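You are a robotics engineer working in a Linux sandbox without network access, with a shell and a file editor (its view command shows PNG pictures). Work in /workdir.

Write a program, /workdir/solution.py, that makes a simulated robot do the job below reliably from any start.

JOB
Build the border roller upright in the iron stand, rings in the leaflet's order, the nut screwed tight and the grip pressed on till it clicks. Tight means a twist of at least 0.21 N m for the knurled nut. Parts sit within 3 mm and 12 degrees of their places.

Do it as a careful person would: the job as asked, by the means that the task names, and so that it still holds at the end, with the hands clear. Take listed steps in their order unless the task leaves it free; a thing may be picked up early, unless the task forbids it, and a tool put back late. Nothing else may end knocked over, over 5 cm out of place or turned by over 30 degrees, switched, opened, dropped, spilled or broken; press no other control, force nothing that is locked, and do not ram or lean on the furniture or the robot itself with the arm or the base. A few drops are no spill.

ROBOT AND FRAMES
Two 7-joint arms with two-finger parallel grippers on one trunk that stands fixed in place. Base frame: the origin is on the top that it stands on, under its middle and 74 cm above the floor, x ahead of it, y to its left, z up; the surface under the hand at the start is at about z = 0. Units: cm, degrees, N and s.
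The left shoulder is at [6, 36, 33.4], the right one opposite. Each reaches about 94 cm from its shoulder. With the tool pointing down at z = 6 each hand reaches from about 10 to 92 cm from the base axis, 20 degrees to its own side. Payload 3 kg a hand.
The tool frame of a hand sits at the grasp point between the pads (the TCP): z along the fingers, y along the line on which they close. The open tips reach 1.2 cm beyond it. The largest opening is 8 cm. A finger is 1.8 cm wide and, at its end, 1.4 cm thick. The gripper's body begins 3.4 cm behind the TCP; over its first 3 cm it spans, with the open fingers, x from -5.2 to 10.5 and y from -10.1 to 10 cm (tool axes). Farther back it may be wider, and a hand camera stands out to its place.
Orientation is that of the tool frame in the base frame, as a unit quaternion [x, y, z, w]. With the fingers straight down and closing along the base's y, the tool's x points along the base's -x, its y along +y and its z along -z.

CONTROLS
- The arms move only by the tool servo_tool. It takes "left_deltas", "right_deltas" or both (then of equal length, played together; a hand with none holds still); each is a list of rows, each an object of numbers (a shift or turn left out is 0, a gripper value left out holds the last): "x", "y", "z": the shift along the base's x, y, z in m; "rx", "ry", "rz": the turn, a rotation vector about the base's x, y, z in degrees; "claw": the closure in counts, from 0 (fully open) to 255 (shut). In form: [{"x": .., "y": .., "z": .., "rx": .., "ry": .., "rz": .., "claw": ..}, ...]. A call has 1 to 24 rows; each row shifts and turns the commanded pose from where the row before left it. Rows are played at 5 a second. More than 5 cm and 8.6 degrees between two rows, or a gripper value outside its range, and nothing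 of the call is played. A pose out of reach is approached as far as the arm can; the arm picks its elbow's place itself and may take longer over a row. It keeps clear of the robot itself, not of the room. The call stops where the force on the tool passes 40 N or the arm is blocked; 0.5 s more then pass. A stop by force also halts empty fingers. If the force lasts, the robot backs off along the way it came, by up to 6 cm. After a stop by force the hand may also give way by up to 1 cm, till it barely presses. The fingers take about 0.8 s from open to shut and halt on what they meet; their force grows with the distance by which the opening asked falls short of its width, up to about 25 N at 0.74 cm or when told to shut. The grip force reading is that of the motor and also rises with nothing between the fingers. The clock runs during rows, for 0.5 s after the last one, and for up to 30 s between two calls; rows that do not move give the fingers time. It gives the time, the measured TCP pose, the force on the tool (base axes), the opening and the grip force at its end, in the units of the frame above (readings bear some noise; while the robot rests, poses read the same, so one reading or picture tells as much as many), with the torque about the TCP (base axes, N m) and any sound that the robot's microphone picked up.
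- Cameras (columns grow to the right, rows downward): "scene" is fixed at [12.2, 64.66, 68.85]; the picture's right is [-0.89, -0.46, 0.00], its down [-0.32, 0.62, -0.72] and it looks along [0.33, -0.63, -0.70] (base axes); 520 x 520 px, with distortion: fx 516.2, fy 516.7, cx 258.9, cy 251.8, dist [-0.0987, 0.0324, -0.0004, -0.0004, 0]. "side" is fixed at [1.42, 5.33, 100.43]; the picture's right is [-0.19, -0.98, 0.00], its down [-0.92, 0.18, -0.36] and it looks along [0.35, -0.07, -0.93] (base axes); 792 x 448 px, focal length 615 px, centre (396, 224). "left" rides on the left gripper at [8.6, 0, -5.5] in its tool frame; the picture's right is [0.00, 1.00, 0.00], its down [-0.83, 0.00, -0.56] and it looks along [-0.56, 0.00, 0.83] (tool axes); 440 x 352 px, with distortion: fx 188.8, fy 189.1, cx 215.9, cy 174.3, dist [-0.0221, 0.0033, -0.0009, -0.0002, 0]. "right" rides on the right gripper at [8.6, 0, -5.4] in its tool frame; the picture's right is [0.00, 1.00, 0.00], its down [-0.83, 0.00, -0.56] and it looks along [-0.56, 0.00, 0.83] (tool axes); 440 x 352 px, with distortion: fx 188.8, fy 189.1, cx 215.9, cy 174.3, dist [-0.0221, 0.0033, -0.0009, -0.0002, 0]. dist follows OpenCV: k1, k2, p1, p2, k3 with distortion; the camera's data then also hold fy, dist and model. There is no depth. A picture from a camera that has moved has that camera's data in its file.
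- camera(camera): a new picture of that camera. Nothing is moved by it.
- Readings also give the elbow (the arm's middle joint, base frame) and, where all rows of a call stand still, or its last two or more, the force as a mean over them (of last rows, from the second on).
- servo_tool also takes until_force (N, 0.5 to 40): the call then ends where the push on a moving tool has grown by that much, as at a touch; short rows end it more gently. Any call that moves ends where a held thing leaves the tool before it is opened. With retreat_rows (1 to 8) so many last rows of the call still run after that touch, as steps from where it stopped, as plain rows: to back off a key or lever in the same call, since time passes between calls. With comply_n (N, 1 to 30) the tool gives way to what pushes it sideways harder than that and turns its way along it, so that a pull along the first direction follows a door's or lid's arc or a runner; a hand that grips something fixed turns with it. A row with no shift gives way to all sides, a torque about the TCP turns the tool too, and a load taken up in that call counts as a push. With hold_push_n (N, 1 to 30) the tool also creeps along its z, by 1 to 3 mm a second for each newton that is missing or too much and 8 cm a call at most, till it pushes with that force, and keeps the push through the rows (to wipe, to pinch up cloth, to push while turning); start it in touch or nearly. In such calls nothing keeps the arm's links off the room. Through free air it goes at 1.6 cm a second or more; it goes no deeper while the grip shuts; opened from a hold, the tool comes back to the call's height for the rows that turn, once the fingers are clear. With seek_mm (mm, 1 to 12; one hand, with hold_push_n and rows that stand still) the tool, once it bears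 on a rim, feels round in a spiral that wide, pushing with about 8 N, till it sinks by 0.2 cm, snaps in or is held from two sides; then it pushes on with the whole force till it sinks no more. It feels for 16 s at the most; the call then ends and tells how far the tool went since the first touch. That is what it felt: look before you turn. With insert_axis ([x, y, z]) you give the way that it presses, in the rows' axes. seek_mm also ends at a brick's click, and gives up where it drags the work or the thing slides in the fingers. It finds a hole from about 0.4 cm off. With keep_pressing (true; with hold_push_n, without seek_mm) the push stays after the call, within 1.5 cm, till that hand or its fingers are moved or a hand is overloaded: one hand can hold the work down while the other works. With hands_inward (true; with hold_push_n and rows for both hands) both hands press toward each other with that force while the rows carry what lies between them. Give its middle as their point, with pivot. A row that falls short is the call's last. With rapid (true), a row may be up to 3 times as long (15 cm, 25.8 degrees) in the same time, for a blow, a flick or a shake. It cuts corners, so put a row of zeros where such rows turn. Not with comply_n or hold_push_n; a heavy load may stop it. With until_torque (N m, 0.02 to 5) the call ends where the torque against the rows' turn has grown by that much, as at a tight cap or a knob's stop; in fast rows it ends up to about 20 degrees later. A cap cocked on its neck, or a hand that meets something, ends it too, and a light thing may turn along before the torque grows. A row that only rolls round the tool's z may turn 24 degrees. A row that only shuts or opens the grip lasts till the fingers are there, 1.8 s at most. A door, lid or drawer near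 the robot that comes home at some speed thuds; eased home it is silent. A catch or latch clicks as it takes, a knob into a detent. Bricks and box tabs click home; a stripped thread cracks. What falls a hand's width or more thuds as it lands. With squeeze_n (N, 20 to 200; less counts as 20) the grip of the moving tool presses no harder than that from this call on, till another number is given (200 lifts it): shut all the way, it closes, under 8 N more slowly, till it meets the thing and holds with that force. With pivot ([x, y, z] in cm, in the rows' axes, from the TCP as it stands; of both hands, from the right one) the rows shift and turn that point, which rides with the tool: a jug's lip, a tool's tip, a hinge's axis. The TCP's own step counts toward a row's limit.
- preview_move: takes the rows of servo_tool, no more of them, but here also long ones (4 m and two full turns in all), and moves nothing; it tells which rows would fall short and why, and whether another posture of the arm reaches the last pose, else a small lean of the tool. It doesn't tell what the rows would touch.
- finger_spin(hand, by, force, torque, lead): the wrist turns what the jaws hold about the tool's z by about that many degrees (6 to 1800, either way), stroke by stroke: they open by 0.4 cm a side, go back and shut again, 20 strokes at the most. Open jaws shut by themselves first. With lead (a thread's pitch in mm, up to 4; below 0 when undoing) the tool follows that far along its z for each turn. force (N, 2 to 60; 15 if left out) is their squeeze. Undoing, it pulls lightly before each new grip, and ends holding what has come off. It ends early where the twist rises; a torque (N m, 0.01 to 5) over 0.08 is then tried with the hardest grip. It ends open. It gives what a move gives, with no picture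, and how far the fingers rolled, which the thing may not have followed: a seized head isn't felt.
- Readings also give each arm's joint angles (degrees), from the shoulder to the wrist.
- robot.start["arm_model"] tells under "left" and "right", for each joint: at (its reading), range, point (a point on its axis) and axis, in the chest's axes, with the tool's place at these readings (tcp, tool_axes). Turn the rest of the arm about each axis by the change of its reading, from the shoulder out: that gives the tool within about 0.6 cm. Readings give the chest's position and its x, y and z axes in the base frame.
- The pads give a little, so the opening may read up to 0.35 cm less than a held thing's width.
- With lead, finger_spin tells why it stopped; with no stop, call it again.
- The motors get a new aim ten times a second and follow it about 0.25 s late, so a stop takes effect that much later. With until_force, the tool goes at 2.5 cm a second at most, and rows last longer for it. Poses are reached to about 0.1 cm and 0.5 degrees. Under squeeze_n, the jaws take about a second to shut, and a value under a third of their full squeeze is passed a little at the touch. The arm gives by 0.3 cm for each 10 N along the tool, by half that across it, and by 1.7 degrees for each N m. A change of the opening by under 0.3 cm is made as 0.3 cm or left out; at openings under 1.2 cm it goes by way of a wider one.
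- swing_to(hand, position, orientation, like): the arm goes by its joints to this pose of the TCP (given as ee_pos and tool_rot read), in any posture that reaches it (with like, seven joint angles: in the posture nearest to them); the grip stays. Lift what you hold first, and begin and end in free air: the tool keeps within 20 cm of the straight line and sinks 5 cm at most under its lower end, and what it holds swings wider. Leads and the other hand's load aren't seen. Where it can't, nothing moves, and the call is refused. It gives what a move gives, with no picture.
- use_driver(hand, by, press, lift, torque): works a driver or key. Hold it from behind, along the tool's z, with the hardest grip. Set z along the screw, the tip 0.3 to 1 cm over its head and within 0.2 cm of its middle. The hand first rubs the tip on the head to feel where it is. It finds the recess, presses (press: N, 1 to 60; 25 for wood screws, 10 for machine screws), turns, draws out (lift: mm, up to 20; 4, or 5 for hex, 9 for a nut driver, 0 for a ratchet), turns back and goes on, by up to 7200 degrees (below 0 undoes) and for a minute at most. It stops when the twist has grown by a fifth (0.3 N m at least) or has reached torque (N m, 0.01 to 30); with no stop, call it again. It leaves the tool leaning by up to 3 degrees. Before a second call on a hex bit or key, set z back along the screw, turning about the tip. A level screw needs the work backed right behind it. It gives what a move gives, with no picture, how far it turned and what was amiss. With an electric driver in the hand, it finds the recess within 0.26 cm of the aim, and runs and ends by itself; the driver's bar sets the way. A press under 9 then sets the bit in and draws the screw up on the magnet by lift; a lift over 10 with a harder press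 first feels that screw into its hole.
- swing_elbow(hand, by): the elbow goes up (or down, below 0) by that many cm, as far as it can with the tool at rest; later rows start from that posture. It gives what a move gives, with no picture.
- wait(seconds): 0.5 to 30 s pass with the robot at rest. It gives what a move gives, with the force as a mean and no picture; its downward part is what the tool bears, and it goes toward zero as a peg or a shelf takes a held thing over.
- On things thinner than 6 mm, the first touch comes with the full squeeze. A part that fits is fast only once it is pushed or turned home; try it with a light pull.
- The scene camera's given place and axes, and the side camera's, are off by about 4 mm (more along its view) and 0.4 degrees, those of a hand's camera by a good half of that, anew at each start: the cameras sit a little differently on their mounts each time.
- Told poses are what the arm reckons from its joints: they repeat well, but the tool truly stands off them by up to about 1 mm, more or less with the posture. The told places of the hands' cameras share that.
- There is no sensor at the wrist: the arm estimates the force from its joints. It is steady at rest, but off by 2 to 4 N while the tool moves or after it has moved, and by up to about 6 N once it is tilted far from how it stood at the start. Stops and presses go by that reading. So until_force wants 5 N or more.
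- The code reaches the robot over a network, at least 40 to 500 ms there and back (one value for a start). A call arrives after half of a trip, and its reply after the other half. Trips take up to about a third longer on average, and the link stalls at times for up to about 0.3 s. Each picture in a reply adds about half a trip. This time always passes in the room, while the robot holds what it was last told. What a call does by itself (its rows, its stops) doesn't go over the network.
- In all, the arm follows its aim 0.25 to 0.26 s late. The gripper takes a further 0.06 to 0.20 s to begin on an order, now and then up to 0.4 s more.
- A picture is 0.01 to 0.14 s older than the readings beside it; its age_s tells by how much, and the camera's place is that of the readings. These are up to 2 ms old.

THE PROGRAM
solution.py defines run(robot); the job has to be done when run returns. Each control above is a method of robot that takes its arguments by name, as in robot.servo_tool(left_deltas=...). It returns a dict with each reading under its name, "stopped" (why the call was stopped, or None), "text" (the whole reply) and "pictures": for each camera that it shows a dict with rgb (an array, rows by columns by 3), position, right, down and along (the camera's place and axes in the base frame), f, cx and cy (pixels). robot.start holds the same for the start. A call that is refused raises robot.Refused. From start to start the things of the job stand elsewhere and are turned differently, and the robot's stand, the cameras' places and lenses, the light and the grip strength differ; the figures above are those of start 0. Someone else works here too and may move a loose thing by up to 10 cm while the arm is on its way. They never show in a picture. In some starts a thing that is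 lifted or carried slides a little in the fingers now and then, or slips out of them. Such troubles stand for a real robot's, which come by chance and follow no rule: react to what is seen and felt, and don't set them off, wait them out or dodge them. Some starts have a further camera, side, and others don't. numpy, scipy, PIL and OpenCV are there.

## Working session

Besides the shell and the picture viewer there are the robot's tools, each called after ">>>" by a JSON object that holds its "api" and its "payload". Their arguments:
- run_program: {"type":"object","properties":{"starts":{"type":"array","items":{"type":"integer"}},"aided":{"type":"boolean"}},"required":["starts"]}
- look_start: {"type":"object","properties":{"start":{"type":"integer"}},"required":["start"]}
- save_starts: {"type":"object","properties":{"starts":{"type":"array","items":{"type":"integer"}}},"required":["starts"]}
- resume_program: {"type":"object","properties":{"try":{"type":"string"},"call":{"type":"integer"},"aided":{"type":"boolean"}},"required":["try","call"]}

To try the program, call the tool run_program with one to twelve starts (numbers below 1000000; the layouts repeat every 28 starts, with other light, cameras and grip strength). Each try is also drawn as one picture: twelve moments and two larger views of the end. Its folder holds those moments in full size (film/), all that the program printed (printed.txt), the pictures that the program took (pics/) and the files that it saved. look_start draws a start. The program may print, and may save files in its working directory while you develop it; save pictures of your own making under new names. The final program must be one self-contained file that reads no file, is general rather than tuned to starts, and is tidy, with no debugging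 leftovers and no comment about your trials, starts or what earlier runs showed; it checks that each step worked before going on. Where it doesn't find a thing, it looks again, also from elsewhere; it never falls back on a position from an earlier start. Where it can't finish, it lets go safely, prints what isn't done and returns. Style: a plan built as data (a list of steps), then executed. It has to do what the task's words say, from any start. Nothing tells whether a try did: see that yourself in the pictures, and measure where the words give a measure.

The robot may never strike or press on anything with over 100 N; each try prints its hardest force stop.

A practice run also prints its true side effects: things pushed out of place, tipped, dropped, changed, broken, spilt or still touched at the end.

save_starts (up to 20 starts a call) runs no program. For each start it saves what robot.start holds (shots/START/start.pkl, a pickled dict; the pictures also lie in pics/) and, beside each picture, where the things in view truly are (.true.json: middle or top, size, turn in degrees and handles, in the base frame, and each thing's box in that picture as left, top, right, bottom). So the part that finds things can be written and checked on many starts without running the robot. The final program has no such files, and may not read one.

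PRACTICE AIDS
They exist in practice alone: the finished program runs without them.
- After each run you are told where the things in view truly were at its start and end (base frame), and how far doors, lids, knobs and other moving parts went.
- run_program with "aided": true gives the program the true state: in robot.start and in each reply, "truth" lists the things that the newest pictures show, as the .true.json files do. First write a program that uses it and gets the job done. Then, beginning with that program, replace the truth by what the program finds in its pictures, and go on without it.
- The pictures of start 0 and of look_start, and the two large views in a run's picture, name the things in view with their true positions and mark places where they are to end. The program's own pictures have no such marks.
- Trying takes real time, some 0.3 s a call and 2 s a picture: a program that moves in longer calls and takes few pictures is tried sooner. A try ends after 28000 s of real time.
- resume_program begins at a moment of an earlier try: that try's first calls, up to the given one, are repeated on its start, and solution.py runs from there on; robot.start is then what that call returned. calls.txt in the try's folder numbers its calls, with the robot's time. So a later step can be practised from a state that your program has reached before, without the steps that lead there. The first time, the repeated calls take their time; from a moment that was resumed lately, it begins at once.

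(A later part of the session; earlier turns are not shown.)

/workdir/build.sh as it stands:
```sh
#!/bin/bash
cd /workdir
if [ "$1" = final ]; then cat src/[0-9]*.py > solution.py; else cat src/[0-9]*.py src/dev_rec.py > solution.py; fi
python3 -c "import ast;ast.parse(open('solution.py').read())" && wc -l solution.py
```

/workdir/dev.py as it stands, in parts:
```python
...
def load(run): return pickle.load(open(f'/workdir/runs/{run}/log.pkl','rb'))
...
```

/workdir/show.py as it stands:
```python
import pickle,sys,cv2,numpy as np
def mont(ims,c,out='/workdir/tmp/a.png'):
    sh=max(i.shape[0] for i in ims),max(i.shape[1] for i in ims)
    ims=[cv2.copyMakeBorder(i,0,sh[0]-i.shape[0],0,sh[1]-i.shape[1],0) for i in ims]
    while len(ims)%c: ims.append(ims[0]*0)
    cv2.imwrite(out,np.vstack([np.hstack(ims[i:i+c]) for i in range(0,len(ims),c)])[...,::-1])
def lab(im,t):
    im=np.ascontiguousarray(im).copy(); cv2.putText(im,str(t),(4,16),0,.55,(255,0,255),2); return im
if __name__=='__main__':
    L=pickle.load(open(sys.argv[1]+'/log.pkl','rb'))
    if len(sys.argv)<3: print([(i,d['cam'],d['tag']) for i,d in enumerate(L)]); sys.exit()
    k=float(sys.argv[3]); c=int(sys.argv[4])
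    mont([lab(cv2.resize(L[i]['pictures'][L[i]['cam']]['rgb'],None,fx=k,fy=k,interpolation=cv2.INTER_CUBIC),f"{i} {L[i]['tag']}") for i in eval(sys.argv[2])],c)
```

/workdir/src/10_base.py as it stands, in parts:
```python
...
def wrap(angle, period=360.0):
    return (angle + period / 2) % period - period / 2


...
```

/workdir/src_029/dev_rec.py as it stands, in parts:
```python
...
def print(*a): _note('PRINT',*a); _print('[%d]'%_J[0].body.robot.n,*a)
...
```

>>> {"api": "run_program", "payload": {"starts": [245,148,61,246], "aided": true}}

```text
start 245: the program ran to its end; ended at 1060 s after 432 calls; force stops 0; side effects: none; picture: runs/035_start245/film.png
truly, at the start (base frame, cm): iron stand middle [42.7, -14.9, 2.5], turned -2.0 degrees; roller spindle middle [47.5, 13.0, 2.2], turned -127.0 degrees; metal flange middle [41.3, 9.4, 1.0], turned 163.0 degrees; bar ring middle [38.0, -33.5, 1.2], turned -82.0 degrees; wooden spacer middle [32.3, 8.5, 1.0], turned -62.0 degrees; dot ring middle [25.3, 22.2, 1.2], turned 68.0 degrees; wooden spacer middle [37.5, 1.0, 1.0], turned -90.0 degrees; leaf ring middle [18.1, -17.1, 0.6], turned 77.0 degrees; wooden spacer middle [25.1, -30.8, 1.0], turned 71.0 degrees; diamond ring middle [20.8, 6.4, 1.0], turned 49.0 degrees; wooden spacer middle [44.9, -26.7, 1.0], turned 73.0 degrees; cross ring middle [22.9, -44.1, 1.2], turned -44.0 degrees; metal flange middle [40.7, -43.4, 1.0], turned -70.0 degrees; knurled nut middle [43.0, -5.1, 1.1], turned 37.0 degrees; wooden grip middle [48.7, -44.0, 1.9], turned -62.0 degrees; border roller leaflet middle [64.2, -12.0, 13.3], turned -90.0 degrees
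truly, at the end (base frame, cm): iron stand middle [42.6, -14.9, 2.5], turned -3.0 degrees; roller spindle middle [42.6, -14.9, 12.1], turned -94.0 degrees; metal flange middle [42.7, -14.9, 19.6], turned 149.0 degrees; bar ring middle [42.7, -14.9, 10.6], turned -94.0 degrees; wooden spacer middle [42.6, -14.9, 11.6], turned -57.0 degrees; dot ring middle [42.7, -14.9, 12.6], turned 87.0 degrees; wooden spacer middle [42.6, -14.9, 13.6], turned -104.0 degrees; leaf ring middle [42.6, -14.9, 14.6], turned 86.0 degrees; wooden spacer middle [42.7, -14.8, 17.6], turned 76.0 degrees; diamond ring middle [42.7, -14.9, 16.6], turned -94.0 degrees; wooden spacer middle [42.6, -14.9, 15.6], turned 59.0 degrees; cross ring middle [42.7, -14.9, 18.6], turned -4.0 degrees; metal flange middle [42.6, -14.9, 9.6], turned -67.0 degrees; knurled nut middle [42.6, -14.9, 20.5], turned 21.0 degrees; wooden grip middle [42.6, -14.9, 23.9], turned -82.0 degrees; yellow t-shirt middle [25.3, 48.9, 3.2], its own corners (two of the hem, then the upper outer ends) [[17.4, 48.5, 0.1], [24.6, 49.4, 0.1], [30.2, 39.1, 0.1], [19.8, 56.6, 0.1]], the middle of its top edge [33.6, 46.7, 0.5], 20% lying open
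[41] The leaflet's order of rings: blue, red, green, yellow, purple
[337] Trying to set the nut on the stud: the left hand fell short on its way (stopped in row 5 (left hand): the held thing left the tool; the commanded pose is now the measured one).
[402] The nut bears a twist of 0.26 N m.
[430] The grip has clicked.
[432] The border roller is built.
calls 432 pictures 97 clock 1060 cpu 75 real 1468

start 148: the program ran to its end; ended at 1035 s after 452 calls; force stops 0; side effects: none; picture: runs/035_start148/film.png
truly, at the start (base frame, cm): iron stand middle [40.3, -14.1, 2.5], turned 8.0 degrees; roller spindle middle [47.5, 13.0, 2.2], turned -115.0 degrees; metal flange middle [40.8, 8.1, 1.0], turned 88.0 degrees; bar ring middle [38.0, -33.5, 1.2], turned -82.0 degrees; wooden spacer middle [13.7, 0.3, 0.4], turned -20.0 degrees; dot ring middle [28.8, 20.3, 1.2], turned -68.0 degrees; wooden spacer middle [41.6, 1.7, 1.0], turned 151.0 degrees; leaf ring middle [14.4, -14.8, 0.6], turned 80.0 degrees; wooden spacer middle [47.8, -42.2, 1.0], turned -39.0 degrees; diamond ring middle [22.9, 7.4, 1.2], turned -86.0 degrees; wooden spacer middle [46.6, -29.8, 1.0], turned -109.0 degrees; cross ring middle [22.5, -43.0, 1.2], turned 44.0 degrees; metal flange middle [41.2, -40.5, 1.0], turned -90.0 degrees; knurled nut middle [46.9, -23.4, 1.1], turned 105.0 degrees; wooden grip middle [33.9, -46.0, 1.9], turned -78.0 degrees; border roller leaflet middle [64.3, -12.7, 13.3], turned -91.0 degrees
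truly, at the end (base frame, cm): iron stand middle [40.3, -14.0, 2.5], turned 8.0 degrees; roller spindle middle [40.3, -14.1, 12.1], turned -81.0 degrees; metal flange middle [40.2, -14.0, 19.6], turned 78.0 degrees; bar ring middle [40.3, -14.0, 10.6], turned -80.0 degrees; wooden spacer middle [40.2, -14.0, 17.6], turned -110.0 degrees; dot ring middle [40.3, -14.0, 12.6], turned -80.0 degrees; wooden spacer middle [40.3, -14.0, 15.6], turned 140.0 degrees; leaf ring middle [40.3, -14.0, 14.6], turned 98.0 degrees; wooden spacer middle [40.3, -14.0, 13.6], turned -25.0 degrees; diamond ring middle [40.3, -14.0, 16.6], turned -81.0 degrees; wooden spacer middle [40.3, -14.0, 11.6], turned -96.0 degrees; cross ring middle [40.3, -14.0, 18.6], turned 97.0 degrees; metal flange middle [40.3, -14.0, 9.6], turned -102.0 degrees; knurled nut middle [40.3, -14.1, 20.5], turned 114.0 degrees; wooden grip middle [40.3, -14.1, 23.9], turned 76.0 degrees; yellow t-shirt middle [25.3, 48.9, 3.2], its own corners (two of the hem, then the upper outer ends) [[17.4, 48.5, 0.1], [24.6, 49.4, 0.1], [30.2, 39.1, 0.1], [19.8, 56.6, 0.1]], the middle of its top edge [33.7, 46.7, 0.5], 20% lying open
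[42] The leaflet's order of rings: blue, red, green, yellow, purple
[310] Trying to thread the upper flange: the left hand fell short on its way (stopped in row 7 (left hand): the held thing left the tool; the commanded pose is now the measured one).
[410] The nut bears a twist of 0.26 N m.
[449] The grip has clicked.
[452] The border roller is built.
calls 452 pictures 100 clock 1035 cpu 76 real 1479

start 61: the program ran to its end; ended at 1132 s after 451 calls; force stops 0; side effects: none; picture: runs/035_start61/film.png
truly, at the start (base frame, cm): iron stand middle [37.0, -2.0, 2.5], turned -90.0 degrees; roller spindle middle [47.5, 23.0, 2.2], turned -96.0 degrees; metal flange middle [36.5, 18.4, 1.0], turned 38.0 degrees; bar ring middle [48.5, -6.0, 1.2], turned 52.0 degrees; wooden spacer middle [28.3, 27.0, 1.0], turned -33.0 degrees; dot ring middle [16.1, 21.0, 0.6], turned 18.0 degrees; wooden spacer middle [50.0, 5.0, 1.0], turned 75.0 degrees; leaf ring middle [20.3, -3.7, 1.0], turned 46.0 degrees; wooden spacer middle [26.2, -39.7, 1.0], turned -14.0 degrees; diamond ring middle [22.4, 13.2, 1.2], turned -13.0 degrees; wooden spacer middle [38.0, -15.0, 1.0], turned -90.0 degrees; cross ring middle [25.2, -17.2, 1.2], turned 98.0 degrees; metal flange middle [31.6, -25.1, 1.0], turned 140.0 degrees; knurled nut middle [43.4, -18.3, 1.1], turned 45.0 degrees; wooden grip middle [36.2, -41.9, 1.9], turned 154.0 degrees; border roller leaflet middle [64.4, 0.7, 13.3], turned -91.0 degrees
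truly, at the end (base frame, cm): iron stand middle [37.0, -2.0, 2.5], turned -90.0 degrees; roller spindle middle [37.0, -2.0, 12.1], turned -89.0 degrees; metal flange middle [37.0, -1.9, 9.6], turned 30.0 degrees; bar ring middle [37.0, -2.0, 10.6], turned 90.0 degrees; wooden spacer middle [37.0, -2.0, 15.6], turned -33.0 degrees; dot ring middle [37.0, -2.0, 12.6], turned 1.0 degrees; wooden spacer middle [37.0, -2.0, 13.6], turned 33.0 degrees; leaf ring middle [37.0, -2.0, 14.6], turned 179.0 degrees; wooden spacer middle [37.0, -2.0, 17.6], turned -14.0 degrees; diamond ring middle [37.0, -2.0, 16.6], turned 0.0 degrees; wooden spacer middle [37.1, -2.0, 11.6], turned -158.0 degrees; cross ring middle [37.0, -2.0, 18.6], turned 87.0 degrees; metal flange middle [37.0, -1.9, 19.6], turned 135.0 degrees; knurled nut middle [37.0, -2.0, 20.5], turned 3.0 degrees; wooden grip middle [37.0, -2.0, 23.9], turned -93.0 degrees; address label middle [28.5, -61.5, 7.5], turned -90.0 degrees
[44] The leaflet's order of rings: blue, red, green, yellow, purple
[406] The nut bears a twist of 0.26 N m.
[449] The grip has clicked.
[451] The border roller is built.
calls 451 pictures 97 clock 1131 cpu 78 real 1629

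start 246: the program ran to its end; ended at 1018 s after 463 calls; force stops 0; side effects: none; picture: runs/035_start246/film.png
truly, at the start (base frame, cm): iron stand middle [36.9, -11.3, 2.5], turned -91.0 degrees; roller spindle middle [48.0, 13.4, 2.2], turned -96.0 degrees; metal flange middle [36.4, 6.5, 1.0], turned 177.0 degrees; bar ring middle [37.4, -32.8, 1.2], turned -83.0 degrees; wooden spacer middle [34.2, 19.0, 1.0], turned 20.0 degrees; dot ring middle [26.2, 24.7, 1.2], turned -8.0 degrees; wooden spacer middle [48.1, -12.7, 1.0], turned -110.0 degrees; leaf ring middle [27.1, -14.5, 1.2], turned -16.0 degrees; wooden spacer middle [23.6, -32.2, 1.0], turned -75.0 degrees; diamond ring middle [12.8, 12.6, 0.6], turned 158.0 degrees; wooden spacer middle [43.7, -25.8, 1.0], turned -79.0 degrees; cross ring middle [20.5, -46.6, 1.1], turned 26.0 degrees; metal flange middle [29.3, -39.3, 1.0], turned 10.0 degrees; knurled nut middle [47.4, -3.6, 1.1], turned -78.0 degrees; wooden grip middle [35.9, -49.0, 1.9], turned 42.0 degrees; border roller leaflet middle [64.5, -8.6, 13.3], turned -89.0 degrees
truly, at the end (base frame, cm): iron stand middle [36.9, -11.3, 2.5], turned -92.0 degrees; roller spindle middle [36.9, -11.3, 12.1], turned -90.0 degrees; metal flange middle [36.8, -11.3, 9.6], turned 155.0 degrees; bar ring middle [36.9, -11.3, 10.6], turned -90.0 degrees; wooden spacer middle [36.9, -11.4, 15.6], turned 28.0 degrees; dot ring middle [36.9, -11.3, 12.6], turned 1.0 degrees; wooden spacer middle [36.8, -11.3, 13.6], turned -78.0 degrees; leaf ring middle [36.9, -11.3, 14.6], turned -1.0 degrees; wooden spacer middle [36.9, -11.2, 17.6], turned -65.0 degrees; diamond ring middle [36.9, -11.3, 16.6], turned -179.0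 degrees; wooden spacer middle [36.8, -11.2, 11.6], turned -70.0 degrees; cross ring middle [36.9, -11.3, 18.6], turned 90.0 degrees; metal flange middle [36.9, -11.3, 19.6], turned -1.0 degrees; knurled nut middle [36.9, -11.3, 20.5], turned -124.0 degrees; wooden grip middle [36.9, -11.3, 23.9], turned -69.0 degrees; yellow t-shirt middle [25.3, 48.9, 3.2], its own corners (two of the hem, then the upper outer ends) [[17.4, 48.5, 0.1], [24.6, 49.4, 0.1], [30.2, 39.1, 0.1], [19.8, 56.6, 0.1]], the middle of its top edge [33.6, 46.7, 0.5], 20% lying open
[43] The leaflet's order of rings: blue, red, green, yellow, purple
[154] Trying to thread ring 2: the red ring is no longer where it was seen.
[415] The nut bears a twist of 0.26 N m.
[461] The grip has clicked.
[463] The border roller is built.
calls 463 pictures 104 clock 1018 cpu 87 real 1437
```

```bash
cd /workdir; cat > t_nut.py <<'EOF'
from dev import *
for run in sorted(glob.glob(f'/workdir/runs/{sys.argv[1]}*')):
    try: C=pickle.load(open(run+'/calls.pkl','rb'))
    except Exception: continue
    out=[];ff=None
    for n,name,k,r,tag in C:
        if tag=='tighten_nut/set_opening' and ff is None:
            h='left' if 'left_deltas' in k else 'right'; ff=(h,r[h+'_finger_force'],r[h+'_width'])
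        if name=='finger_spin':
            T={t['name']:t for t in r.get('truth') or []}
            try: rel='%d'%wrap(T['knurled nut']['yaw']-T['roller spindle']['yaw'])
            except KeyError: rel='?'
            out.append('%.2f:%d%s/%s/z%.2f'%(k['torque'],r['fingers rolled'],'S'*bool(r['stopped']),rel,r[k['hand']+'_ee_pos'][2]))
    print(run[-12:],ff,' '.join(out),'grip looks',sum(t=='mount_grip/put_on_stud' and nm=='camera' for _,nm,_,_,t in C))
EOF
python3 t_nut.py 035
```

```text
035_start148 ('right', 29.8, 2.94) 0.21:460/137/z21.34 0.21:460/36/z21.30 0.21:460/-64/z21.33 0.21:460/-164/z21.32 0.21:349S/-150/z21.24 0.50:400/-165/z21.30 0.26:2S/-165/z21.38 grip looks 5
035_start245 ('left', 30.8, 2.92) 0.21:460/59/z21.37 0.21:460/-41/z21.19 0.21:460/-140/z21.34 0.21:460/121/z21.31 0.21:339S/145/z21.30 0.50:400/115/z21.51 0.26:7S/115/z21.43 grip looks 3
035_start246 ('left', 27.9, 2.94) 0.21:460/-96/z21.39 0.21:460/164/z21.29 0.21:460/65/z21.23 0.21:460/-34/z21.28 0.21:323S/1/z21.42 0.50:400/-32/z21.55 0.26:2S/-34/z21.54 grip looks 4
/035_start61 ('right', 25.4, 2.94) 0.21:460/36/z21.28 0.21:460/-64/z21.19 0.21:460/-164/z21.39 0.21:460/96/z21.27 0.21:340S/110/z21.32 0.50:400/93/z21.22 0.26:2S/92/z21.41 grip looks 3
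```

```bash
cd /workdir && ./build.sh final && python3 -c "import solution" && awk 'length>140' solution.py; grep -n -i "pickle\|truth\|open(" solution.py; cp solution.py final_036.py; md5sum solution.py
```

```text
1845 solution.py
909cacad7d0a1e8e48e5b2b07ba46b03  solution.py
```

>>> {"api": "run_program", "payload": {"starts": [281,282,285,286,287,288,290,291,295,296,305,307]}}

```text
start 281: the program ran to its end; ended at 1083 s after 418 calls; force stops 0; side effects: none; picture: runs/036_start281/film.png
truly, at the start (base frame, cm): iron stand middle [37.0, -12.0, 2.5], turned -90.0 degrees; roller spindle middle [47.5, 13.0, 2.2], turned -97.0 degrees; metal flange middle [41.6, 1.7, 1.0], turned -101.0 degrees; bar ring middle [41.9, -32.5, 1.2], turned -97.0 degrees; wooden spacer middle [9.7, 8.7, 0.4], turned -41.0 degrees; dot ring middle [31.2, 24.3, 1.2], turned 144.0 degrees; wooden spacer middle [49.0, -2.0, 1.0], turned 6.0 degrees; leaf ring middle [26.6, -21.6, 1.2], turned 17.0 degrees; wooden spacer middle [28.3, -31.5, 1.0], turned 83.0 degrees; diamond ring middle [27.4, 10.9, 1.2], turned -163.0 degrees; wooden spacer middle [49.2, -15.9, 1.0], turned -68.0 degrees; cross ring middle [25.6, -40.4, 1.2], turned -41.0 degrees; metal flange middle [31.3, -49.5, 1.0], turned -17.0 degrees; knurled nut middle [40.5, -22.3, 1.1], turned 32.0 degrees; wooden grip middle [50.1, -41.0, 1.9], turned -88.0 degrees; border roller leaflet middle [65.2, -9.3, 13.3], turned -90.0 degrees
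truly, at the end (base frame, cm): iron stand middle [37.0, -12.0, 2.5], turned -91.0 degrees; roller spindle middle [37.0, -12.0, 12.1], turned -90.0 degrees; metal flange middle [37.0, -12.0, 9.6], turned -103.0 degrees; bar ring middle [37.0, -12.0, 10.6], turned -90.0 degrees; wooden spacer middle [37.0, -12.0, 15.6], turned -61.0 degrees; dot ring middle [37.0, -12.0, 12.6], turned 179.0 degrees; wooden spacer middle [36.9, -12.0, 11.6], turned 9.0 degrees; leaf ring middle [37.0, -12.0, 14.6], turned 91.0 degrees; wooden spacer middle [37.0, -11.9, 13.6], turned 79.0 degrees; diamond ring middle [37.0, -12.0, 16.6], turned 180.0 degrees; wooden spacer middle [37.0, -12.0, 17.6], turned -28.0 degrees; cross ring middle [37.0, -12.0, 18.6], turned 0.0 degrees; metal flange middle [36.9, -12.0, 19.6], turned -18.0 degrees; knurled nut middle [37.0, -12.0, 20.5], turned -77.0 degrees; wooden grip middle [37.0, -12.0, 23.9], turned -80.0 degrees; yellow t-shirt middle [25.3, 48.9, 3.2], its own corners (two of the hem, then the upper outer ends) [[17.4, 48.5, 0.1], [24.6, 49.4, 0.1], [30.2, 39.1, 0.1], [19.8, 56.6, 0.1]], the middle of its top edge [33.6, 46.7, 0.5], 20% lying open
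The leaflet's order of rings: blue, red, green, yellow, purple
The nut bears a twist of 0.26 N m.
The grip has clicked.
The border roller is built.

start 282: the program ran to its end; ended at 1068 s after 484 calls; force stops 0; side effects: none; picture: runs/036_start282/film.png
truly, at the start (base frame, cm): iron stand middle [31.6, -10.0, 2.5], turned -115.0 degrees; roller spindle middle [42.5, 18.0, 2.2], turned -100.0 degrees; metal flange middle [36.6, 13.3, 1.0], turned -172.0 degrees; bar ring middle [39.9, -28.4, 1.2], turned -60.0 degrees; wooden spacer middle [8.1, 24.2, 0.4], turned -117.0 degrees; dot ring middle [30.9, 26.1, 1.2], turned -122.0 degrees; wooden spacer middle [43.2, -1.4, 1.0], turned -73.0 degrees; leaf ring middle [12.7, -7.6, 0.6], turned 167.0 degrees; wooden spacer middle [17.2, -28.9, 1.0], turned 104.0 degrees; diamond ring middle [9.7, 10.9, 0.6], turned -32.0 degrees; wooden spacer middle [36.8, -21.3, 1.0], turned 21.0 degrees; cross ring middle [20.1, -44.4, 1.2], turned -19.0 degrees; metal flange middle [31.8, -46.3, 1.0], turned 44.0 degrees; knurled nut middle [44.6, -8.2, 1.1], turned 78.0 degrees; wooden grip middle [38.0, -43.2, 1.9], turned -155.0 degrees; border roller leaflet middle [59.2, -7.0, 13.3], turned -90.0 degrees
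truly, at the end (base frame, cm): iron stand middle [31.6, -10.0, 2.5], turned -116.0 degrees; roller spindle middle [31.6, -10.0, 12.1], turned -115.0 degrees; metal flange middle [31.6, -10.1, 9.6], turned -170.0 degrees; bar ring middle [31.6, -10.1, 10.6], turned -27.0 degrees; wooden spacer middle [31.7, -10.1, 17.6], turned -134.0 degrees; dot ring middle [31.6, -10.0, 12.6], turned -114.0 degrees; wooden spacer middle [31.6, -10.1, 13.6], turned -69.0 degrees; leaf ring middle [31.6, -10.1, 14.6], turned 155.0 degrees; wooden spacer middle [31.6, -10.0, 15.6], turned 168.0 degrees; diamond ring middle [31.6, -10.1, 16.6], turned -27.0 degrees; wooden spacer middle [31.6, -10.1, 11.6], turned 0.0 degrees; cross ring middle [31.6, -10.0, 18.6], turned -25.0 degrees; metal flange middle [31.6, -10.0, 19.6], turned 49.0 degrees; knurled nut middle [31.6, -10.0, 20.5], turned 48.0 degrees; wooden grip middle [31.6, -10.0, 23.9], turned -53.0 degrees; address label middle [23.5, -66.5, 7.5], turned -90.0 degrees
The leaflet's order of rings: blue, red, green, yellow, purple
Trying to thread spacer 4: no free way for the right hand.
Trying to set the nut on the stud: the left arm would come too near something.
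The nut bears a twist of 0.26 N m.
The grip has clicked.
The border roller is built.

start 285: the program ran to its end; ended at 1157 s after 456 calls; force stops 0; side effects: none; picture: runs/036_start285/film.png
truly, at the start (base frame, cm): iron stand middle [37.0, -2.0, 2.5], turned -90.0 degrees; roller spindle middle [47.5, 23.0, 2.2], turned -96.0 degrees; metal flange middle [36.5, 18.4, 1.0], turned 38.0 degrees; bar ring middle [48.5, -6.0, 1.2], turned 52.0 degrees; wooden spacer middle [28.3, 27.0, 1.0], turned -33.0 degrees; dot ring middle [16.1, 21.0, 0.6], turned 18.0 degrees; wooden spacer middle [50.0, 5.0, 1.0], turned 75.0 degrees; leaf ring middle [20.3, -3.7, 1.0], turned 46.0 degrees; wooden spacer middle [26.2, -39.7, 1.0], turned -14.0 degrees; diamond ring middle [22.4, 13.2, 1.2], turned -13.0 degrees; wooden spacer middle [38.0, -15.0, 1.0], turned -90.0 degrees; cross ring middle [25.2, -17.2, 1.2], turned 98.0 degrees; metal flange middle [31.6, -25.1, 1.0], turned 139.0 degrees; knurled nut middle [43.4, -18.3, 1.1], turned 45.0 degrees; wooden grip middle [36.2, -41.9, 1.9], turned 154.0 degrees; border roller leaflet middle [64.4, 0.7, 13.3], turned -91.0 degrees
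truly, at the end (base frame, cm): iron stand middle [37.0, -2.0, 2.5], turned -90.0 degrees; roller spindle middle [37.0, -2.0, 12.1], turned -91.0 degrees; metal flange middle [37.0, -2.1, 9.6], turned 36.0 degrees; bar ring middle [37.0, -2.0, 10.6], turned 88.0 degrees; wooden spacer middle [37.1, -2.0, 15.6], turned -35.0 degrees; dot ring middle [37.0, -2.0, 12.6], turned -2.0 degrees; wooden spacer middle [37.0, -2.0, 13.6], turned 33.0 degrees; leaf ring middle [37.0, -2.1, 14.6], turned 179.0 degrees; wooden spacer middle [37.0, -2.1, 17.6], turned -17.0 degrees; diamond ring middle [37.0, -2.0, 16.6], turned -1.0 degrees; wooden spacer middle [37.0, -2.0, 11.6], turned -152.0 degrees; cross ring middle [37.0, -2.0, 18.6], turned 85.0 degrees; metal flange middle [37.0, -2.0, 19.6], turned 135.0 degrees; knurled nut middle [37.0, -2.0, 20.5], turned -96.0 degrees; wooden grip middle [37.0, -2.0, 23.9], turned -67.0 degrees; address label middle [28.5, -61.5, 7.5], turned -90.0 degrees
The leaflet's order of rings: blue, red, green, yellow, purple
The nut bears a twist of 0.26 N m.
The grip has clicked.
The border roller is built.

start 286: the program ran to its end; ended at 1000 s after 451 calls; force stops 0; side effects: none; picture: runs/036_start286/film.png
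truly, at the start (base frame, cm): iron stand middle [37.0, -2.0, 2.5], turned -90.0 degrees; roller spindle middle [47.5, 23.0, 2.2], turned -99.0 degrees; metal flange middle [48.1, 2.9, 1.0], turned -24.0 degrees; bar ring middle [39.1, -15.5, 1.2], turned 154.0 degrees; wooden spacer middle [20.6, 30.2, 0.7], turned -28.0 degrees; dot ring middle [32.1, 23.9, 1.2], turned 111.0 degrees; wooden spacer middle [40.7, 7.9, 1.0], turned -155.0 degrees; leaf ring middle [19.9, 8.4, 0.9], turned 144.0 degrees; wooden spacer middle [36.9, -34.4, 1.0], turned 114.0 degrees; diamond ring middle [29.0, 10.0, 1.2], turned -55.0 degrees; wooden spacer middle [46.8, -20.7, 1.0], turned -6.0 degrees; cross ring middle [26.2, -40.8, 1.2], turned 113.0 degrees; metal flange middle [43.8, -36.3, 1.0], turned -22.0 degrees; knurled nut middle [45.9, -10.4, 1.1], turned -113.0 degrees; wooden grip middle [38.4, -28.9, 1.9], turned -1.0 degrees; border roller leaflet middle [64.4, -8.6, 13.3], turned -90.0 degrees
truly, at the end (base frame, cm): iron stand middle [37.0, -2.0, 2.5], turned -90.0 degrees; roller spindle middle [37.0, -2.0, 12.1], turned -90.0 degrees; metal flange middle [36.9, -1.9, 19.6], turned -19.0 degrees; bar ring middle [37.0, -2.0, 10.6], turned 180.0 degrees; wooden spacer middle [37.0, -2.0, 17.6], turned -31.0 degrees; dot ring middle [37.0, -2.0, 12.6], turned 90.0 degrees; wooden spacer middle [37.0, -1.9, 13.6], turned -113.0 degrees; leaf ring middle [37.0, -2.0, 14.6], turned 0.0 degrees; wooden spacer middle [37.0, -2.0, 15.6], turned -167.0 degrees; diamond ring middle [37.0, -2.0, 16.6], turned 0.0 degrees; wooden spacer middle [37.0, -1.9, 11.6], turned -5.0 degrees; cross ring middle [37.0, -2.0, 18.6], turned 90.0 degrees; metal flange middle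 [36.9, -2.0, 9.6], turned 18.0 degrees; knurled nut middle [37.0, -2.0, 20.5], turned -143.0 degrees; wooden grip middle [37.0, -2.0, 23.9], turned 80.0 degrees; address label middle [28.5, -61.5, 7.5], turned -90.0 degrees
The leaflet's order of rings: blue, red, green, yellow, purple
Trying to thread the upper flange: the flange is no longer where it was seen.
The nut bears a twist of 0.26 N m.
The grip has clicked.
The border roller is built.

start 287: the program ran to its end; ended at 1044 s after 494 calls; force stops 0; side effects: none; picture: runs/036_start287/film.png
truly, at the start (base frame, cm): iron stand middle [37.0, -2.0, 2.5], turned -90.0 degrees; roller spindle middle [47.5, 23.0, 2.2], turned -96.0 degrees; metal flange middle [37.5, 20.5, 1.0], turned -90.0 degrees; bar ring middle [42.2, -23.6, 1.2], turned 3.0 degrees; wooden spacer middle [21.1, 30.8, 0.8], turned -145.0 degrees; dot ring middle [35.3, 34.7, 1.2], turned -17.0 degrees; wooden spacer middle [46.6, 0.6, 1.0], turned -10.0 degrees; leaf ring middle [27.5, -8.9, 1.2], turned -176.0 degrees; wooden spacer middle [45.0, -32.5, 1.0], turned 134.0 degrees; diamond ring middle [25.0, 12.6, 1.2], turned 70.0 degrees; wooden spacer middle [37.3, -11.6, 1.0], turned 73.0 degrees; cross ring middle [30.1, -23.1, 1.2], turned 99.0 degrees; metal flange middle [20.5, -28.8, 0.8], turned -148.0 degrees; knurled nut middle [50.5, -19.4, 1.1], turned 89.0 degrees; wooden grip middle [30.4, -38.7, 1.9], turned 152.0 degrees; border roller leaflet middle [64.1, -2.9, 13.3], turned -88.0 degrees
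truly, at the end (base frame, cm): iron stand middle [37.0, -2.0, 2.5], turned -90.0 degrees; roller spindle middle [37.0, -2.0, 12.1], turned -89.0 degrees; metal flange middle [37.0, -2.0, 9.6], turned -90.0 degrees; bar ring middle [37.0, -2.0, 10.6], turned -1.0 degrees; wooden spacer middle [37.0, -2.0, 17.6], turned -149.0 degrees; dot ring middle [37.0, -2.0, 12.6], turned -2.0 degrees; wooden spacer middle [37.1, -2.0, 13.6], turned -26.0 degrees; leaf ring middle [37.0, -2.0, 14.6], turned 179.0 degrees; wooden spacer middle [37.0, -1.9, 11.6], turned 134.0 degrees; diamond ring middle [37.0, -2.0, 16.6], turned 89.0 degrees; wooden spacer middle [37.0, -2.0, 15.6], turned 33.0 degrees; cross ring middle [37.0, -2.0, 18.6], turned 86.0 degrees; metal flange middle [37.0, -2.0, 19.6], turned -75.0 degrees; knurled nut middle [37.0, -2.0, 20.5], turned 63.0 degrees; wooden grip middle [37.0, -2.0, 23.9], turned -80.0 degrees; address label middle [28.5, -61.5, 7.5], turned -90.0 degrees
The leaflet's order of rings: blue, red, green, yellow, purple
Trying to make room round the stand: the spacer is no longer where it was seen.
Trying to thread the lower flange: the left hand fell short on its way (stopped in row 4 (left hand): the held thing left the tool; the commanded pose is now the measured one).
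The nut bears a twist of 0.26 N m.
The grip has clicked.
The border roller is built.

start 288: the program ran to its end; ended at 1108 s after 437 calls; force stops 0; side effects: none; picture: runs/036_start288/film.png
truly, at the start (base frame, cm): iron stand middle [40.3, -14.1, 2.5], turned 8.0 degrees; roller spindle middle [47.5, 13.0, 2.2], turned -115.0 degrees; metal flange middle [40.8, 8.1, 1.0], turned 88.0 degrees; bar ring middle [38.0, -33.5, 1.2], turned -82.0 degrees; wooden spacer middle [13.7, 0.4, 0.4], turned -20.0 degrees; dot ring middle [28.8, 20.3, 1.2], turned -68.0 degrees; wooden spacer middle [41.6, 1.7, 1.0], turned 151.0 degrees; leaf ring middle [14.4, -14.8, 0.6], turned 80.0 degrees; wooden spacer middle [47.8, -42.2, 1.0], turned -39.0 degrees; diamond ring middle [22.9, 7.4, 1.2], turned -86.0 degrees; wooden spacer middle [46.6, -29.8, 1.0], turned -109.0 degrees; cross ring middle [22.5, -43.0, 1.2], turned 44.0 degrees; metal flange middle [41.2, -40.5, 1.0], turned -89.0 degrees; knurled nut middle [46.9, -23.4, 1.1], turned 105.0 degrees; wooden grip middle [33.9, -46.0, 1.9], turned -78.0 degrees; border roller leaflet middle [64.3, -12.6, 13.3], turned -91.0 degrees
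truly, at the end (base frame, cm): iron stand middle [40.3, -14.1, 2.5], turned 8.0 degrees; roller spindle middle [40.3, -14.1, 12.1], turned -84.0 degrees; metal flange middle [40.2, -14.1, 19.6], turned 71.0 degrees; bar ring middle [40.3, -14.1, 10.6], turned -86.0 degrees; wooden spacer middle [40.2, -14.1, 17.6], turned -116.0 degrees; dot ring middle [40.3, -14.1, 12.6], turned -84.0 degrees; wooden spacer middle [40.3, -14.1, 15.6], turned 136.0 degrees; leaf ring middle [40.3, -14.1, 14.6], turned 94.0 degrees; wooden spacer middle [40.3, -14.1, 13.6], turned -34.0 degrees; diamond ring middle [40.3, -14.1, 16.6], turned -85.0 degrees; wooden spacer middle [40.3, -14.1, 11.6], turned -103.0 degrees; cross ring middle [40.3, -14.1, 18.6], turned 93.0 degrees; metal flange middle [40.3, -14.1, 9.6], turned -80.0 degrees; knurled nut middle [40.3, -14.1, 20.5], turned 83.0 degrees; wooden grip middle [40.3, -14.1, 23.9], turned 76.0 degrees; yellow t-shirt middle [25.3, 48.9, 3.2], its own corners (two of the hem, then the upper outer ends) [[17.4, 48.5, 0.1], [24.6, 49.4, 0.1], [30.2, 39.1, 0.1], [19.8, 56.6, 0.1]], the middle of its top edge [33.6, 46.7, 0.5], 20% lying open
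The leaflet's order of rings: blue, red, green, yellow, purple
Trying to thread the lower flange: the flange is no longer where it was seen.
The nut bears a twist of 0.26 N m.
The grip has clicked.
The border roller is built.

start 290: the program ran to its end; ended at 975 s after 407 calls; force stops 0; side effects: none; picture: runs/036_start290/film.png
truly, at the start (base frame, cm): iron stand middle [45.1, -10.9, 2.5], turned -8.0 degrees; roller spindle middle [47.5, 13.0, 2.2], turned -132.0 degrees; metal flange middle [37.5, 10.5, 1.0], turned -90.0 degrees; bar ring middle [44.8, -29.3, 1.2], turned -14.0 degrees; wooden spacer middle [24.0, 8.1, 1.0], turned 119.0 degrees; dot ring middle [22.3, 21.2, 1.2], turned 116.0 degrees; wooden spacer middle [41.6, 4.8, 1.0], turned 9.0 degrees; leaf ring middle [26.6, -12.0, 1.2], turned 169.0 degrees; wooden spacer middle [36.4, -50.9, 1.0], turned -94.0 degrees; diamond ring middle [29.0, 0.0, 1.2], turned -55.0 degrees; wooden spacer middle [38.0, -25.0, 1.0], turned -90.0 degrees; cross ring middle [25.0, -43.4, 1.2], turned 36.0 degrees; metal flange middle [27.2, -35.4, 1.0], turned -6.0 degrees; knurled nut middle [45.8, -21.4, 1.1], turned 88.0 degrees; wooden grip middle [47.6, -47.5, 1.9], turned -16.0 degrees; border roller leaflet middle [64.3, -15.6, 13.3], turned -90.0 degrees
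truly, at the end (base frame, cm): iron stand middle [45.1, -10.9, 2.5], turned -8.0 degrees; roller spindle middle [45.1, -10.9, 12.1], turned -98.0 degrees; metal flange middle [45.1, -10.9, 9.6], turned -86.0 degrees; bar ring middle [45.1, -10.9, 10.6], turned -8.0 degrees; wooden spacer middle [45.1, -10.9, 15.6], turned 120.0 degrees; dot ring middle [45.1, -10.9, 12.6], turned 82.0 degrees; wooden spacer middle [45.0, -10.9, 13.6], turned 14.0 degrees; leaf ring middle [45.1, -10.9, 14.6], turned 172.0 degrees; wooden spacer middle [45.1, -10.9, 17.6], turned -9.0 degrees; diamond ring middle [45.1, -10.9, 16.6], turned -100.0 degrees; wooden spacer middle [45.0, -10.9, 11.6], turned -84.0 degrees; cross ring middle [45.1, -10.9, 18.6], turned 81.0 degrees; metal flange middle [45.1, -10.9, 19.6], turned -5.0 degrees; knurled nut middle [45.1, -10.9, 20.5], turned 35.0 degrees; wooden grip middle [45.1, -10.9, 23.9], turned -103.0 degrees; yellow t-shirt middle [25.3, 48.9, 3.2], its own corners (two of the hem, then the upper outer ends) [[17.4, 48.5, 0.1], [24.6, 49.4, 0.1], [30.2, 39.1, 0.1], [19.8, 56.6, 0.1]], the middle of its top edge [33.6, 46.7, 0.5], 20% lying open
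The leaflet's order of rings: blue, red, green, yellow, purple
The nut bears a twist of 0.26 N m.
The grip has clicked.
The border roller is built.

start 291: the program ran to its end; ended at 914 s after 419 calls; force stops 0; side effects: none; picture: runs/036_start291/film.png
truly, at the start (base frame, cm): iron stand middle [46.6, 4.2, 2.5], turned -6.0 degrees; roller spindle middle [48.3, 23.0, 2.2], turned -131.0 degrees; metal flange middle [41.2, 16.9, 1.0], turned 75.0 degrees; bar ring middle [38.5, -23.4, 1.2], turned -82.0 degrees; wooden spacer middle [23.9, 11.0, 1.0], turned 138.0 degrees; dot ring middle [27.6, 32.1, 1.2], turned 73.0 degrees; wooden spacer middle [49.8, -7.5, 1.0], turned -147.0 degrees; leaf ring middle [21.6, -12.8, 1.0], turned -146.0 degrees; wooden spacer middle [49.7, -31.9, 1.0], turned 10.0 degrees; diamond ring middle [23.4, 20.6, 1.2], turned -67.0 degrees; wooden spacer middle [37.5, -10.9, 1.0], turned -13.0 degrees; cross ring middle [41.3, -36.1, 1.2], turned 161.0 degrees; metal flange middle [21.8, -26.8, 0.9], turned -108.0 degrees; knurled nut middle [44.5, -13.9, 1.1], turned -31.0 degrees; wooden grip middle [32.6, -25.5, 1.9], turned 127.0 degrees; border roller leaflet middle [64.2, -3.3, 13.3], turned -90.0 degrees
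truly, at the end (base frame, cm): iron stand middle [46.5, 4.2, 2.5], turned -6.0 degrees; roller spindle middle [46.6, 4.2, 12.1], turned -5.0 degrees; metal flange middle [46.5, 4.3, 9.6], turned 80.0 degrees; bar ring middle [46.6, 4.2, 10.6], turned -93.0 degrees; wooden spacer middle [46.5, 4.2, 15.6], turned 141.0 degrees; dot ring middle [46.6, 4.2, 12.6], turned 84.0 degrees; wooden spacer middle [46.5, 4.2, 17.6], turned -81.0 degrees; leaf ring middle [46.5, 4.2, 14.6], turned -4.0 degrees; wooden spacer middle [46.5, 4.2, 13.6], turned 15.0 degrees; diamond ring middle [46.5, 4.2, 16.6], turned -95.0 degrees; wooden spacer middle [46.5, 4.2, 11.6], turned -12.0 degrees; cross ring middle [46.5, 4.2, 18.6], turned 175.0 degrees; metal flange middle [46.5, 4.2, 19.6], turned 0.0 degrees; knurled nut middle [46.6, 4.2, 20.5], turned -58.0 degrees; wooden grip middle [46.6, 4.2, 23.9], turned -94.0 degrees; address label middle [28.5, -61.5, 7.5], turned -90.0 degrees
The leaflet's order of rings: blue, red, green, yellow, purple
The nut bears a twist of 0.26 N m.
The grip has clicked.
The border roller is built.

start 295: the program ran to its end; ended at 1005 s after 443 calls; force stops 0; side effects: none; picture: runs/036_start295/film.png
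truly, at the start (base frame, cm): iron stand middle [37.0, -2.0, 2.5], turned -90.0 degrees; roller spindle middle [47.5, 23.0, 2.2], turned -98.0 degrees; metal flange middle [47.0, 8.9, 1.0], turned -91.0 degrees; bar ring middle [49.0, -18.0, 1.2], turned 130.0 degrees; wooden spacer middle [23.1, 24.6, 1.0], turned -89.0 degrees; dot ring middle [33.8, 25.8, 1.2], turned -47.0 degrees; wooden spacer middle [49.8, 1.6, 1.0], turned -172.0 degrees; leaf ring middle [23.4, -4.6, 1.2], turned 90.0 degrees; wooden spacer middle [23.0, -20.8, 1.0], turned 94.0 degrees; diamond ring middle [23.1, 12.2, 1.2], turned 15.0 degrees; wooden spacer middle [38.1, -11.6, 1.0], turned 0.0 degrees; cross ring middle [26.5, -40.9, 1.2], turned 162.0 degrees; metal flange middle [49.4, -35.8, 1.0], turned 45.0 degrees; knurled nut middle [48.8, -9.7, 1.1], turned 103.0 degrees; wooden grip middle [31.1, -30.0, 1.9], turned 99.0 degrees; border roller leaflet middle [64.1, -4.6, 13.3], turned -91.0 degrees
truly, at the end (base frame, cm): iron stand middle [37.0, -2.0, 2.5], turned -90.0 degrees; roller spindle middle [37.0, -2.0, 12.1], turned -90.0 degrees; metal flange middle [37.0, -2.0, 19.6], turned -90.0 degrees; bar ring middle [37.0, -2.0, 10.6], turned 180.0 degrees; wooden spacer middle [37.0, -2.0, 15.6], turned -90.0 degrees; dot ring middle [37.0, -2.0, 12.6], turned 0.0 degrees; wooden spacer middle [37.0, -2.0, 11.6], turned -172.0 degrees; leaf ring middle [37.0, -2.0, 14.6], turned -1.0 degrees; wooden spacer middle [37.0, -2.0, 13.6], turned 95.0 degrees; diamond ring middle [37.0, -2.0, 16.6], turned 0.0 degrees; wooden spacer middle [37.0, -2.0, 17.6], turned -20.0 degrees; cross ring middle [37.0, -2.0, 18.6], turned 180.0 degrees; metal flange middle [37.0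, -2.0, 9.6], turned 45.0 degrees; knurled nut middle [37.0, -2.0, 20.5], turned 88.0 degrees; wooden grip middle [37.0, -2.0, 23.9], turned 82.0 degrees; address label middle [28.5, -61.5, 7.5], turned -90.0 degrees
The leaflet's order of rings: blue, red, green, yellow, purple
The nut bears a twist of 0.26 N m.
The grip has clicked.
The border roller is built.

start 296: the program ran to its end; ended at 976 s after 449 calls; force stops 0; side effects: none; picture: runs/036_start296/film.png
truly, at the start (base frame, cm): iron stand middle [36.8, 4.7, 2.5], turned -89.0 degrees; roller spindle middle [47.1, 29.8, 2.2], turned -99.0 degrees; metal flange middle [36.5, 19.9, 1.0], turned -66.0 degrees; bar ring middle [38.0, -16.7, 1.2], turned -81.0 degrees; wooden spacer middle [32.8, 43.5, 1.0], turned -134.0 degrees; dot ring middle [30.5, 33.2, 1.2], turned -170.0 degrees; wooden spacer middle [46.3, 10.5, 1.0], turned -131.0 degrees; leaf ring middle [36.1, -6.6, 1.2], turned 96.0 degrees; wooden spacer middle [21.7, -31.8, 0.9], turned 116.0 degrees; diamond ring middle [17.0, 15.5, 0.6], turned 148.0 degrees; wooden spacer middle [49.6, -11.9, 1.0], turned 119.0 degrees; cross ring middle [24.1, -13.1, 1.2], turned -49.0 degrees; metal flange middle [46.5, -26.7, 1.0], turned 156.0 degrees; knurled nut middle [48.9, -4.4, 1.1], turned 128.0 degrees; wooden grip middle [56.8, -26.2, 1.3], turned 2.0 degrees; border roller leaflet middle [64.2, 2.5, 13.3], turned -90.0 degrees
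truly, at the end (base frame, cm): iron stand middle [36.8, 4.7, 2.5], turned -90.0 degrees; roller spindle middle [36.8, 4.7, 12.1], turned 92.0 degrees; metal flange middle [36.8, 4.7, 9.6], turned -63.0 degrees; bar ring middle [36.8, 4.7, 10.6], turned -88.0 degrees; wooden spacer middle [36.8, 4.7, 13.6], turned -132.0 degrees; dot ring middle [36.8, 4.7, 12.6], turned -177.0 degrees; wooden spacer middle [36.8, 4.8, 15.6], turned -149.0 degrees; leaf ring middle [36.8, 4.7, 14.6], turned 92.0 degrees; wooden spacer middle [36.7, 4.7, 17.6], turned 135.0 degrees; diamond ring middle [36.8, 4.7, 16.6], turned -178.0 degrees; wooden spacer middle [36.8, 4.8, 11.6], turned 143.0 degrees; cross ring middle [36.8, 4.7, 18.6], turned -89.0 degrees; metal flange middle [36.7, 4.7, 19.6], turned 158.0 degrees; knurled nut middle [36.8, 4.7, 20.5], turned 117.0 degrees; wooden grip middle [36.8, 4.7, 23.9], turned 91.0 degrees; address label middle [28.5, -56.5, 7.5], turned -90.0 degrees
The leaflet's order of rings: blue, red, green, yellow, purple
Trying to thread spacer 4: the fingers missed the spacer.
The nut bears a twist of 0.26 N m.
The grip has clicked.
The border roller is built.

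start 305: the program ran to its end; ended at 991 s after 454 calls; force stops 0; side effects: none; picture: runs/036_start305/film.png
truly, at the start (base frame, cm): iron stand middle [37.0, -12.0, 2.5], turned -90.0 degrees; roller spindle middle [47.5, 13.0, 2.2], turned -100.0 degrees; metal flange middle [38.5, 7.9, 1.0], turned -5.0 degrees; bar ring middle [43.4, -34.4, 1.2], turned -41.0 degrees; wooden spacer middle [25.4, 9.2, 1.0], turned 67.0 degrees; dot ring middle [30.5, 20.7, 1.2], turned -42.0 degrees; wooden spacer middle [38.1, -1.1, 1.0], turned -127.0 degrees; leaf ring middle [15.1, -13.6, 0.6], turned -22.0 degrees; wooden spacer middle [20.7, -32.5, 0.7], turned 61.0 degrees; diamond ring middle [31.0, 0.8, 1.2], turned 116.0 degrees; wooden spacer middle [50.7, -5.0, 1.0], turned -18.0 degrees; cross ring middle [22.9, -44.7, 1.2], turned 54.0 degrees; metal flange middle [52.1, -42.6, 1.0], turned -155.0 degrees; knurled nut middle [50.9, -19.4, 1.1], turned -173.0 degrees; wooden grip middle [35.2, -49.5, 1.9], turned -33.0 degrees; border roller leaflet middle [64.5, -11.1, 13.3], turned -90.0 degrees
truly, at the end (base frame, cm): iron stand middle [37.0, -12.0, 2.5], turned -90.0 degrees; roller spindle middle [37.0, -12.0, 12.1], turned -91.0 degrees; metal flange middle [37.0, -12.1, 9.6], turned -24.0 degrees; bar ring middle [37.0, -12.0, 10.6], turned -1.0 degrees; wooden spacer middle [36.9, -12.0, 11.6], turned 77.0 degrees; dot ring middle [37.0, -12.0, 12.6], turned -1.0 degrees; wooden spacer middle [37.0, -11.9, 13.6], turned -117.0 degrees; leaf ring middle [37.0, -12.0, 14.6], turned -2.0 degrees; wooden spacer middle [37.0, -12.0, 17.6], turned 52.0 degrees; diamond ring middle [37.0, -12.0, 16.6], turned 90.0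 degrees; wooden spacer middle [37.0, -12.0, 15.6], turned -25.0 degrees; cross ring middle [37.0, -12.0, 18.6], turned 89.0 degrees; metal flange middle [36.9, -12.0, 19.6], turned -130.0 degrees; knurled nut middle [37.0, -12.0, 20.5], turned 136.0 degrees; wooden grip middle [37.0, -12.0, 23.9], turned -82.0 degrees; yellow t-shirt middle [25.3, 48.9, 3.2], its own corners (two of the hem, then the upper outer ends) [[17.4, 48.5, 0.1], [24.6, 49.4, 0.1], [30.2, 39.1, 0.1], [19.8, 56.6, 0.1]], the middle of its top edge [33.6, 46.7, 0.5], 20% lying open
The leaflet's order of rings: blue, red, green, yellow, purple
Trying to thread the lower flange: the flange is no longer where it was seen.
The nut bears a twist of 0.26 N m.
The grip has clicked.
The border roller is built.

start 307: the program ran to its end; ended at 1079 s after 479 calls; force stops 0; side effects: none; picture: runs/036_start307/film.png
truly, at the start (base frame, cm): iron stand middle [45.3, 4.4, 2.5], turned 76.0 degrees; roller spindle middle [47.5, 28.0, 2.2], turned -133.0 degrees; metal flange middle [37.5, 25.5, 1.0], turned -90.0 degrees; bar ring middle [38.0, -18.5, 1.2], turned -82.0 degrees; wooden spacer middle [12.3, 26.0, 0.4], turned -100.0 degrees; dot ring middle [33.1, 35.2, 1.2], turned -5.0 degrees; wooden spacer middle [42.9, 21.8, 1.0], turned 86.0 degrees; leaf ring middle [23.7, -6.1, 1.2], turned -108.0 degrees; wooden spacer middle [39.9, -28.3, 1.0], turned 164.0 degrees; diamond ring middle [22.4, 17.3, 1.2], turned -60.0 degrees; wooden spacer middle [39.5, -11.2, 1.0], turned -39.0 degrees; cross ring middle [47.2, -29.8, 1.2], turned -97.0 degrees; metal flange middle [30.4, -32.9, 1.0], turned -115.0 degrees; knurled nut middle [45.6, -9.4, 1.1], turned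 75.0 degrees; wooden grip middle [55.2, -21.0, 1.3], turned 17.0 degrees; border roller leaflet middle [64.2, 3.0, 13.3], turned -90.0 degrees
truly, at the end (base frame, cm): iron stand middle [45.4, 4.6, 2.5], turned 76.0 degrees; roller spindle middle [45.4, 4.6, 12.1], turned -14.0 degrees; metal flange middle [45.4, 4.7, 9.6], turned -92.0 degrees; bar ring middle [45.4, 4.6, 10.6], turned -103.0 degrees; wooden spacer middle [45.4, 4.7, 17.6], turned -144.0 degrees; dot ring middle [45.4, 4.6, 12.6], turned -14.0 degrees; wooden spacer middle [45.4, 4.6, 15.6], turned 62.0 degrees; leaf ring middle [45.4, 4.7, 14.6], turned -103.0 degrees; wooden spacer middle [45.4, 4.6, 11.6], turned 157.0 degrees; diamond ring middle [45.4, 4.7, 16.6], turned -14.0 degrees; wooden spacer middle [45.4, 4.6, 13.6], turned -43.0 degrees; cross ring middle [45.4, 4.7, 18.6], turned -104.0 degrees; metal flange middle [45.4, 4.7, 19.6], turned -120.0 degrees; knurled nut middle [45.4, 4.6, 20.5], turned -30.0 degrees; wooden grip middle [45.4, 4.6, 23.9], turned -8.0 degrees; address label middle [28.5, -56.5, 7.5], turned -90.0 degrees
The leaflet's order of rings: blue, red, green, yellow, purple
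Trying to thread spacer 4: the spacer is no longer where it was seen.
The nut bears a twist of 0.26 N m.
The grip has clicked.
The border roller is built.
```

```bash
cd /workdir && md5sum solution.py final_036.py && wc -l solution.py && python3 -m py_compile solution.py && echo compiled && grep -nE "open\(|pickle|json|imwrite|imread|truth|np\.load|np\.save" solution.py; ls runs | tail -15
```

```text
909cacad7d0a1e8e48e5b2b07ba46b03  solution.py
909cacad7d0a1e8e48e5b2b07ba46b03  final_036.py
1845 solution.py
compiled
035_start245
035_start246
035_start61
036_start281
036_start282
036_start285
036_start286
036_start287
036_start288
036_start290
036_start291
036_start295
036_start296
036_start305
036_start307
```

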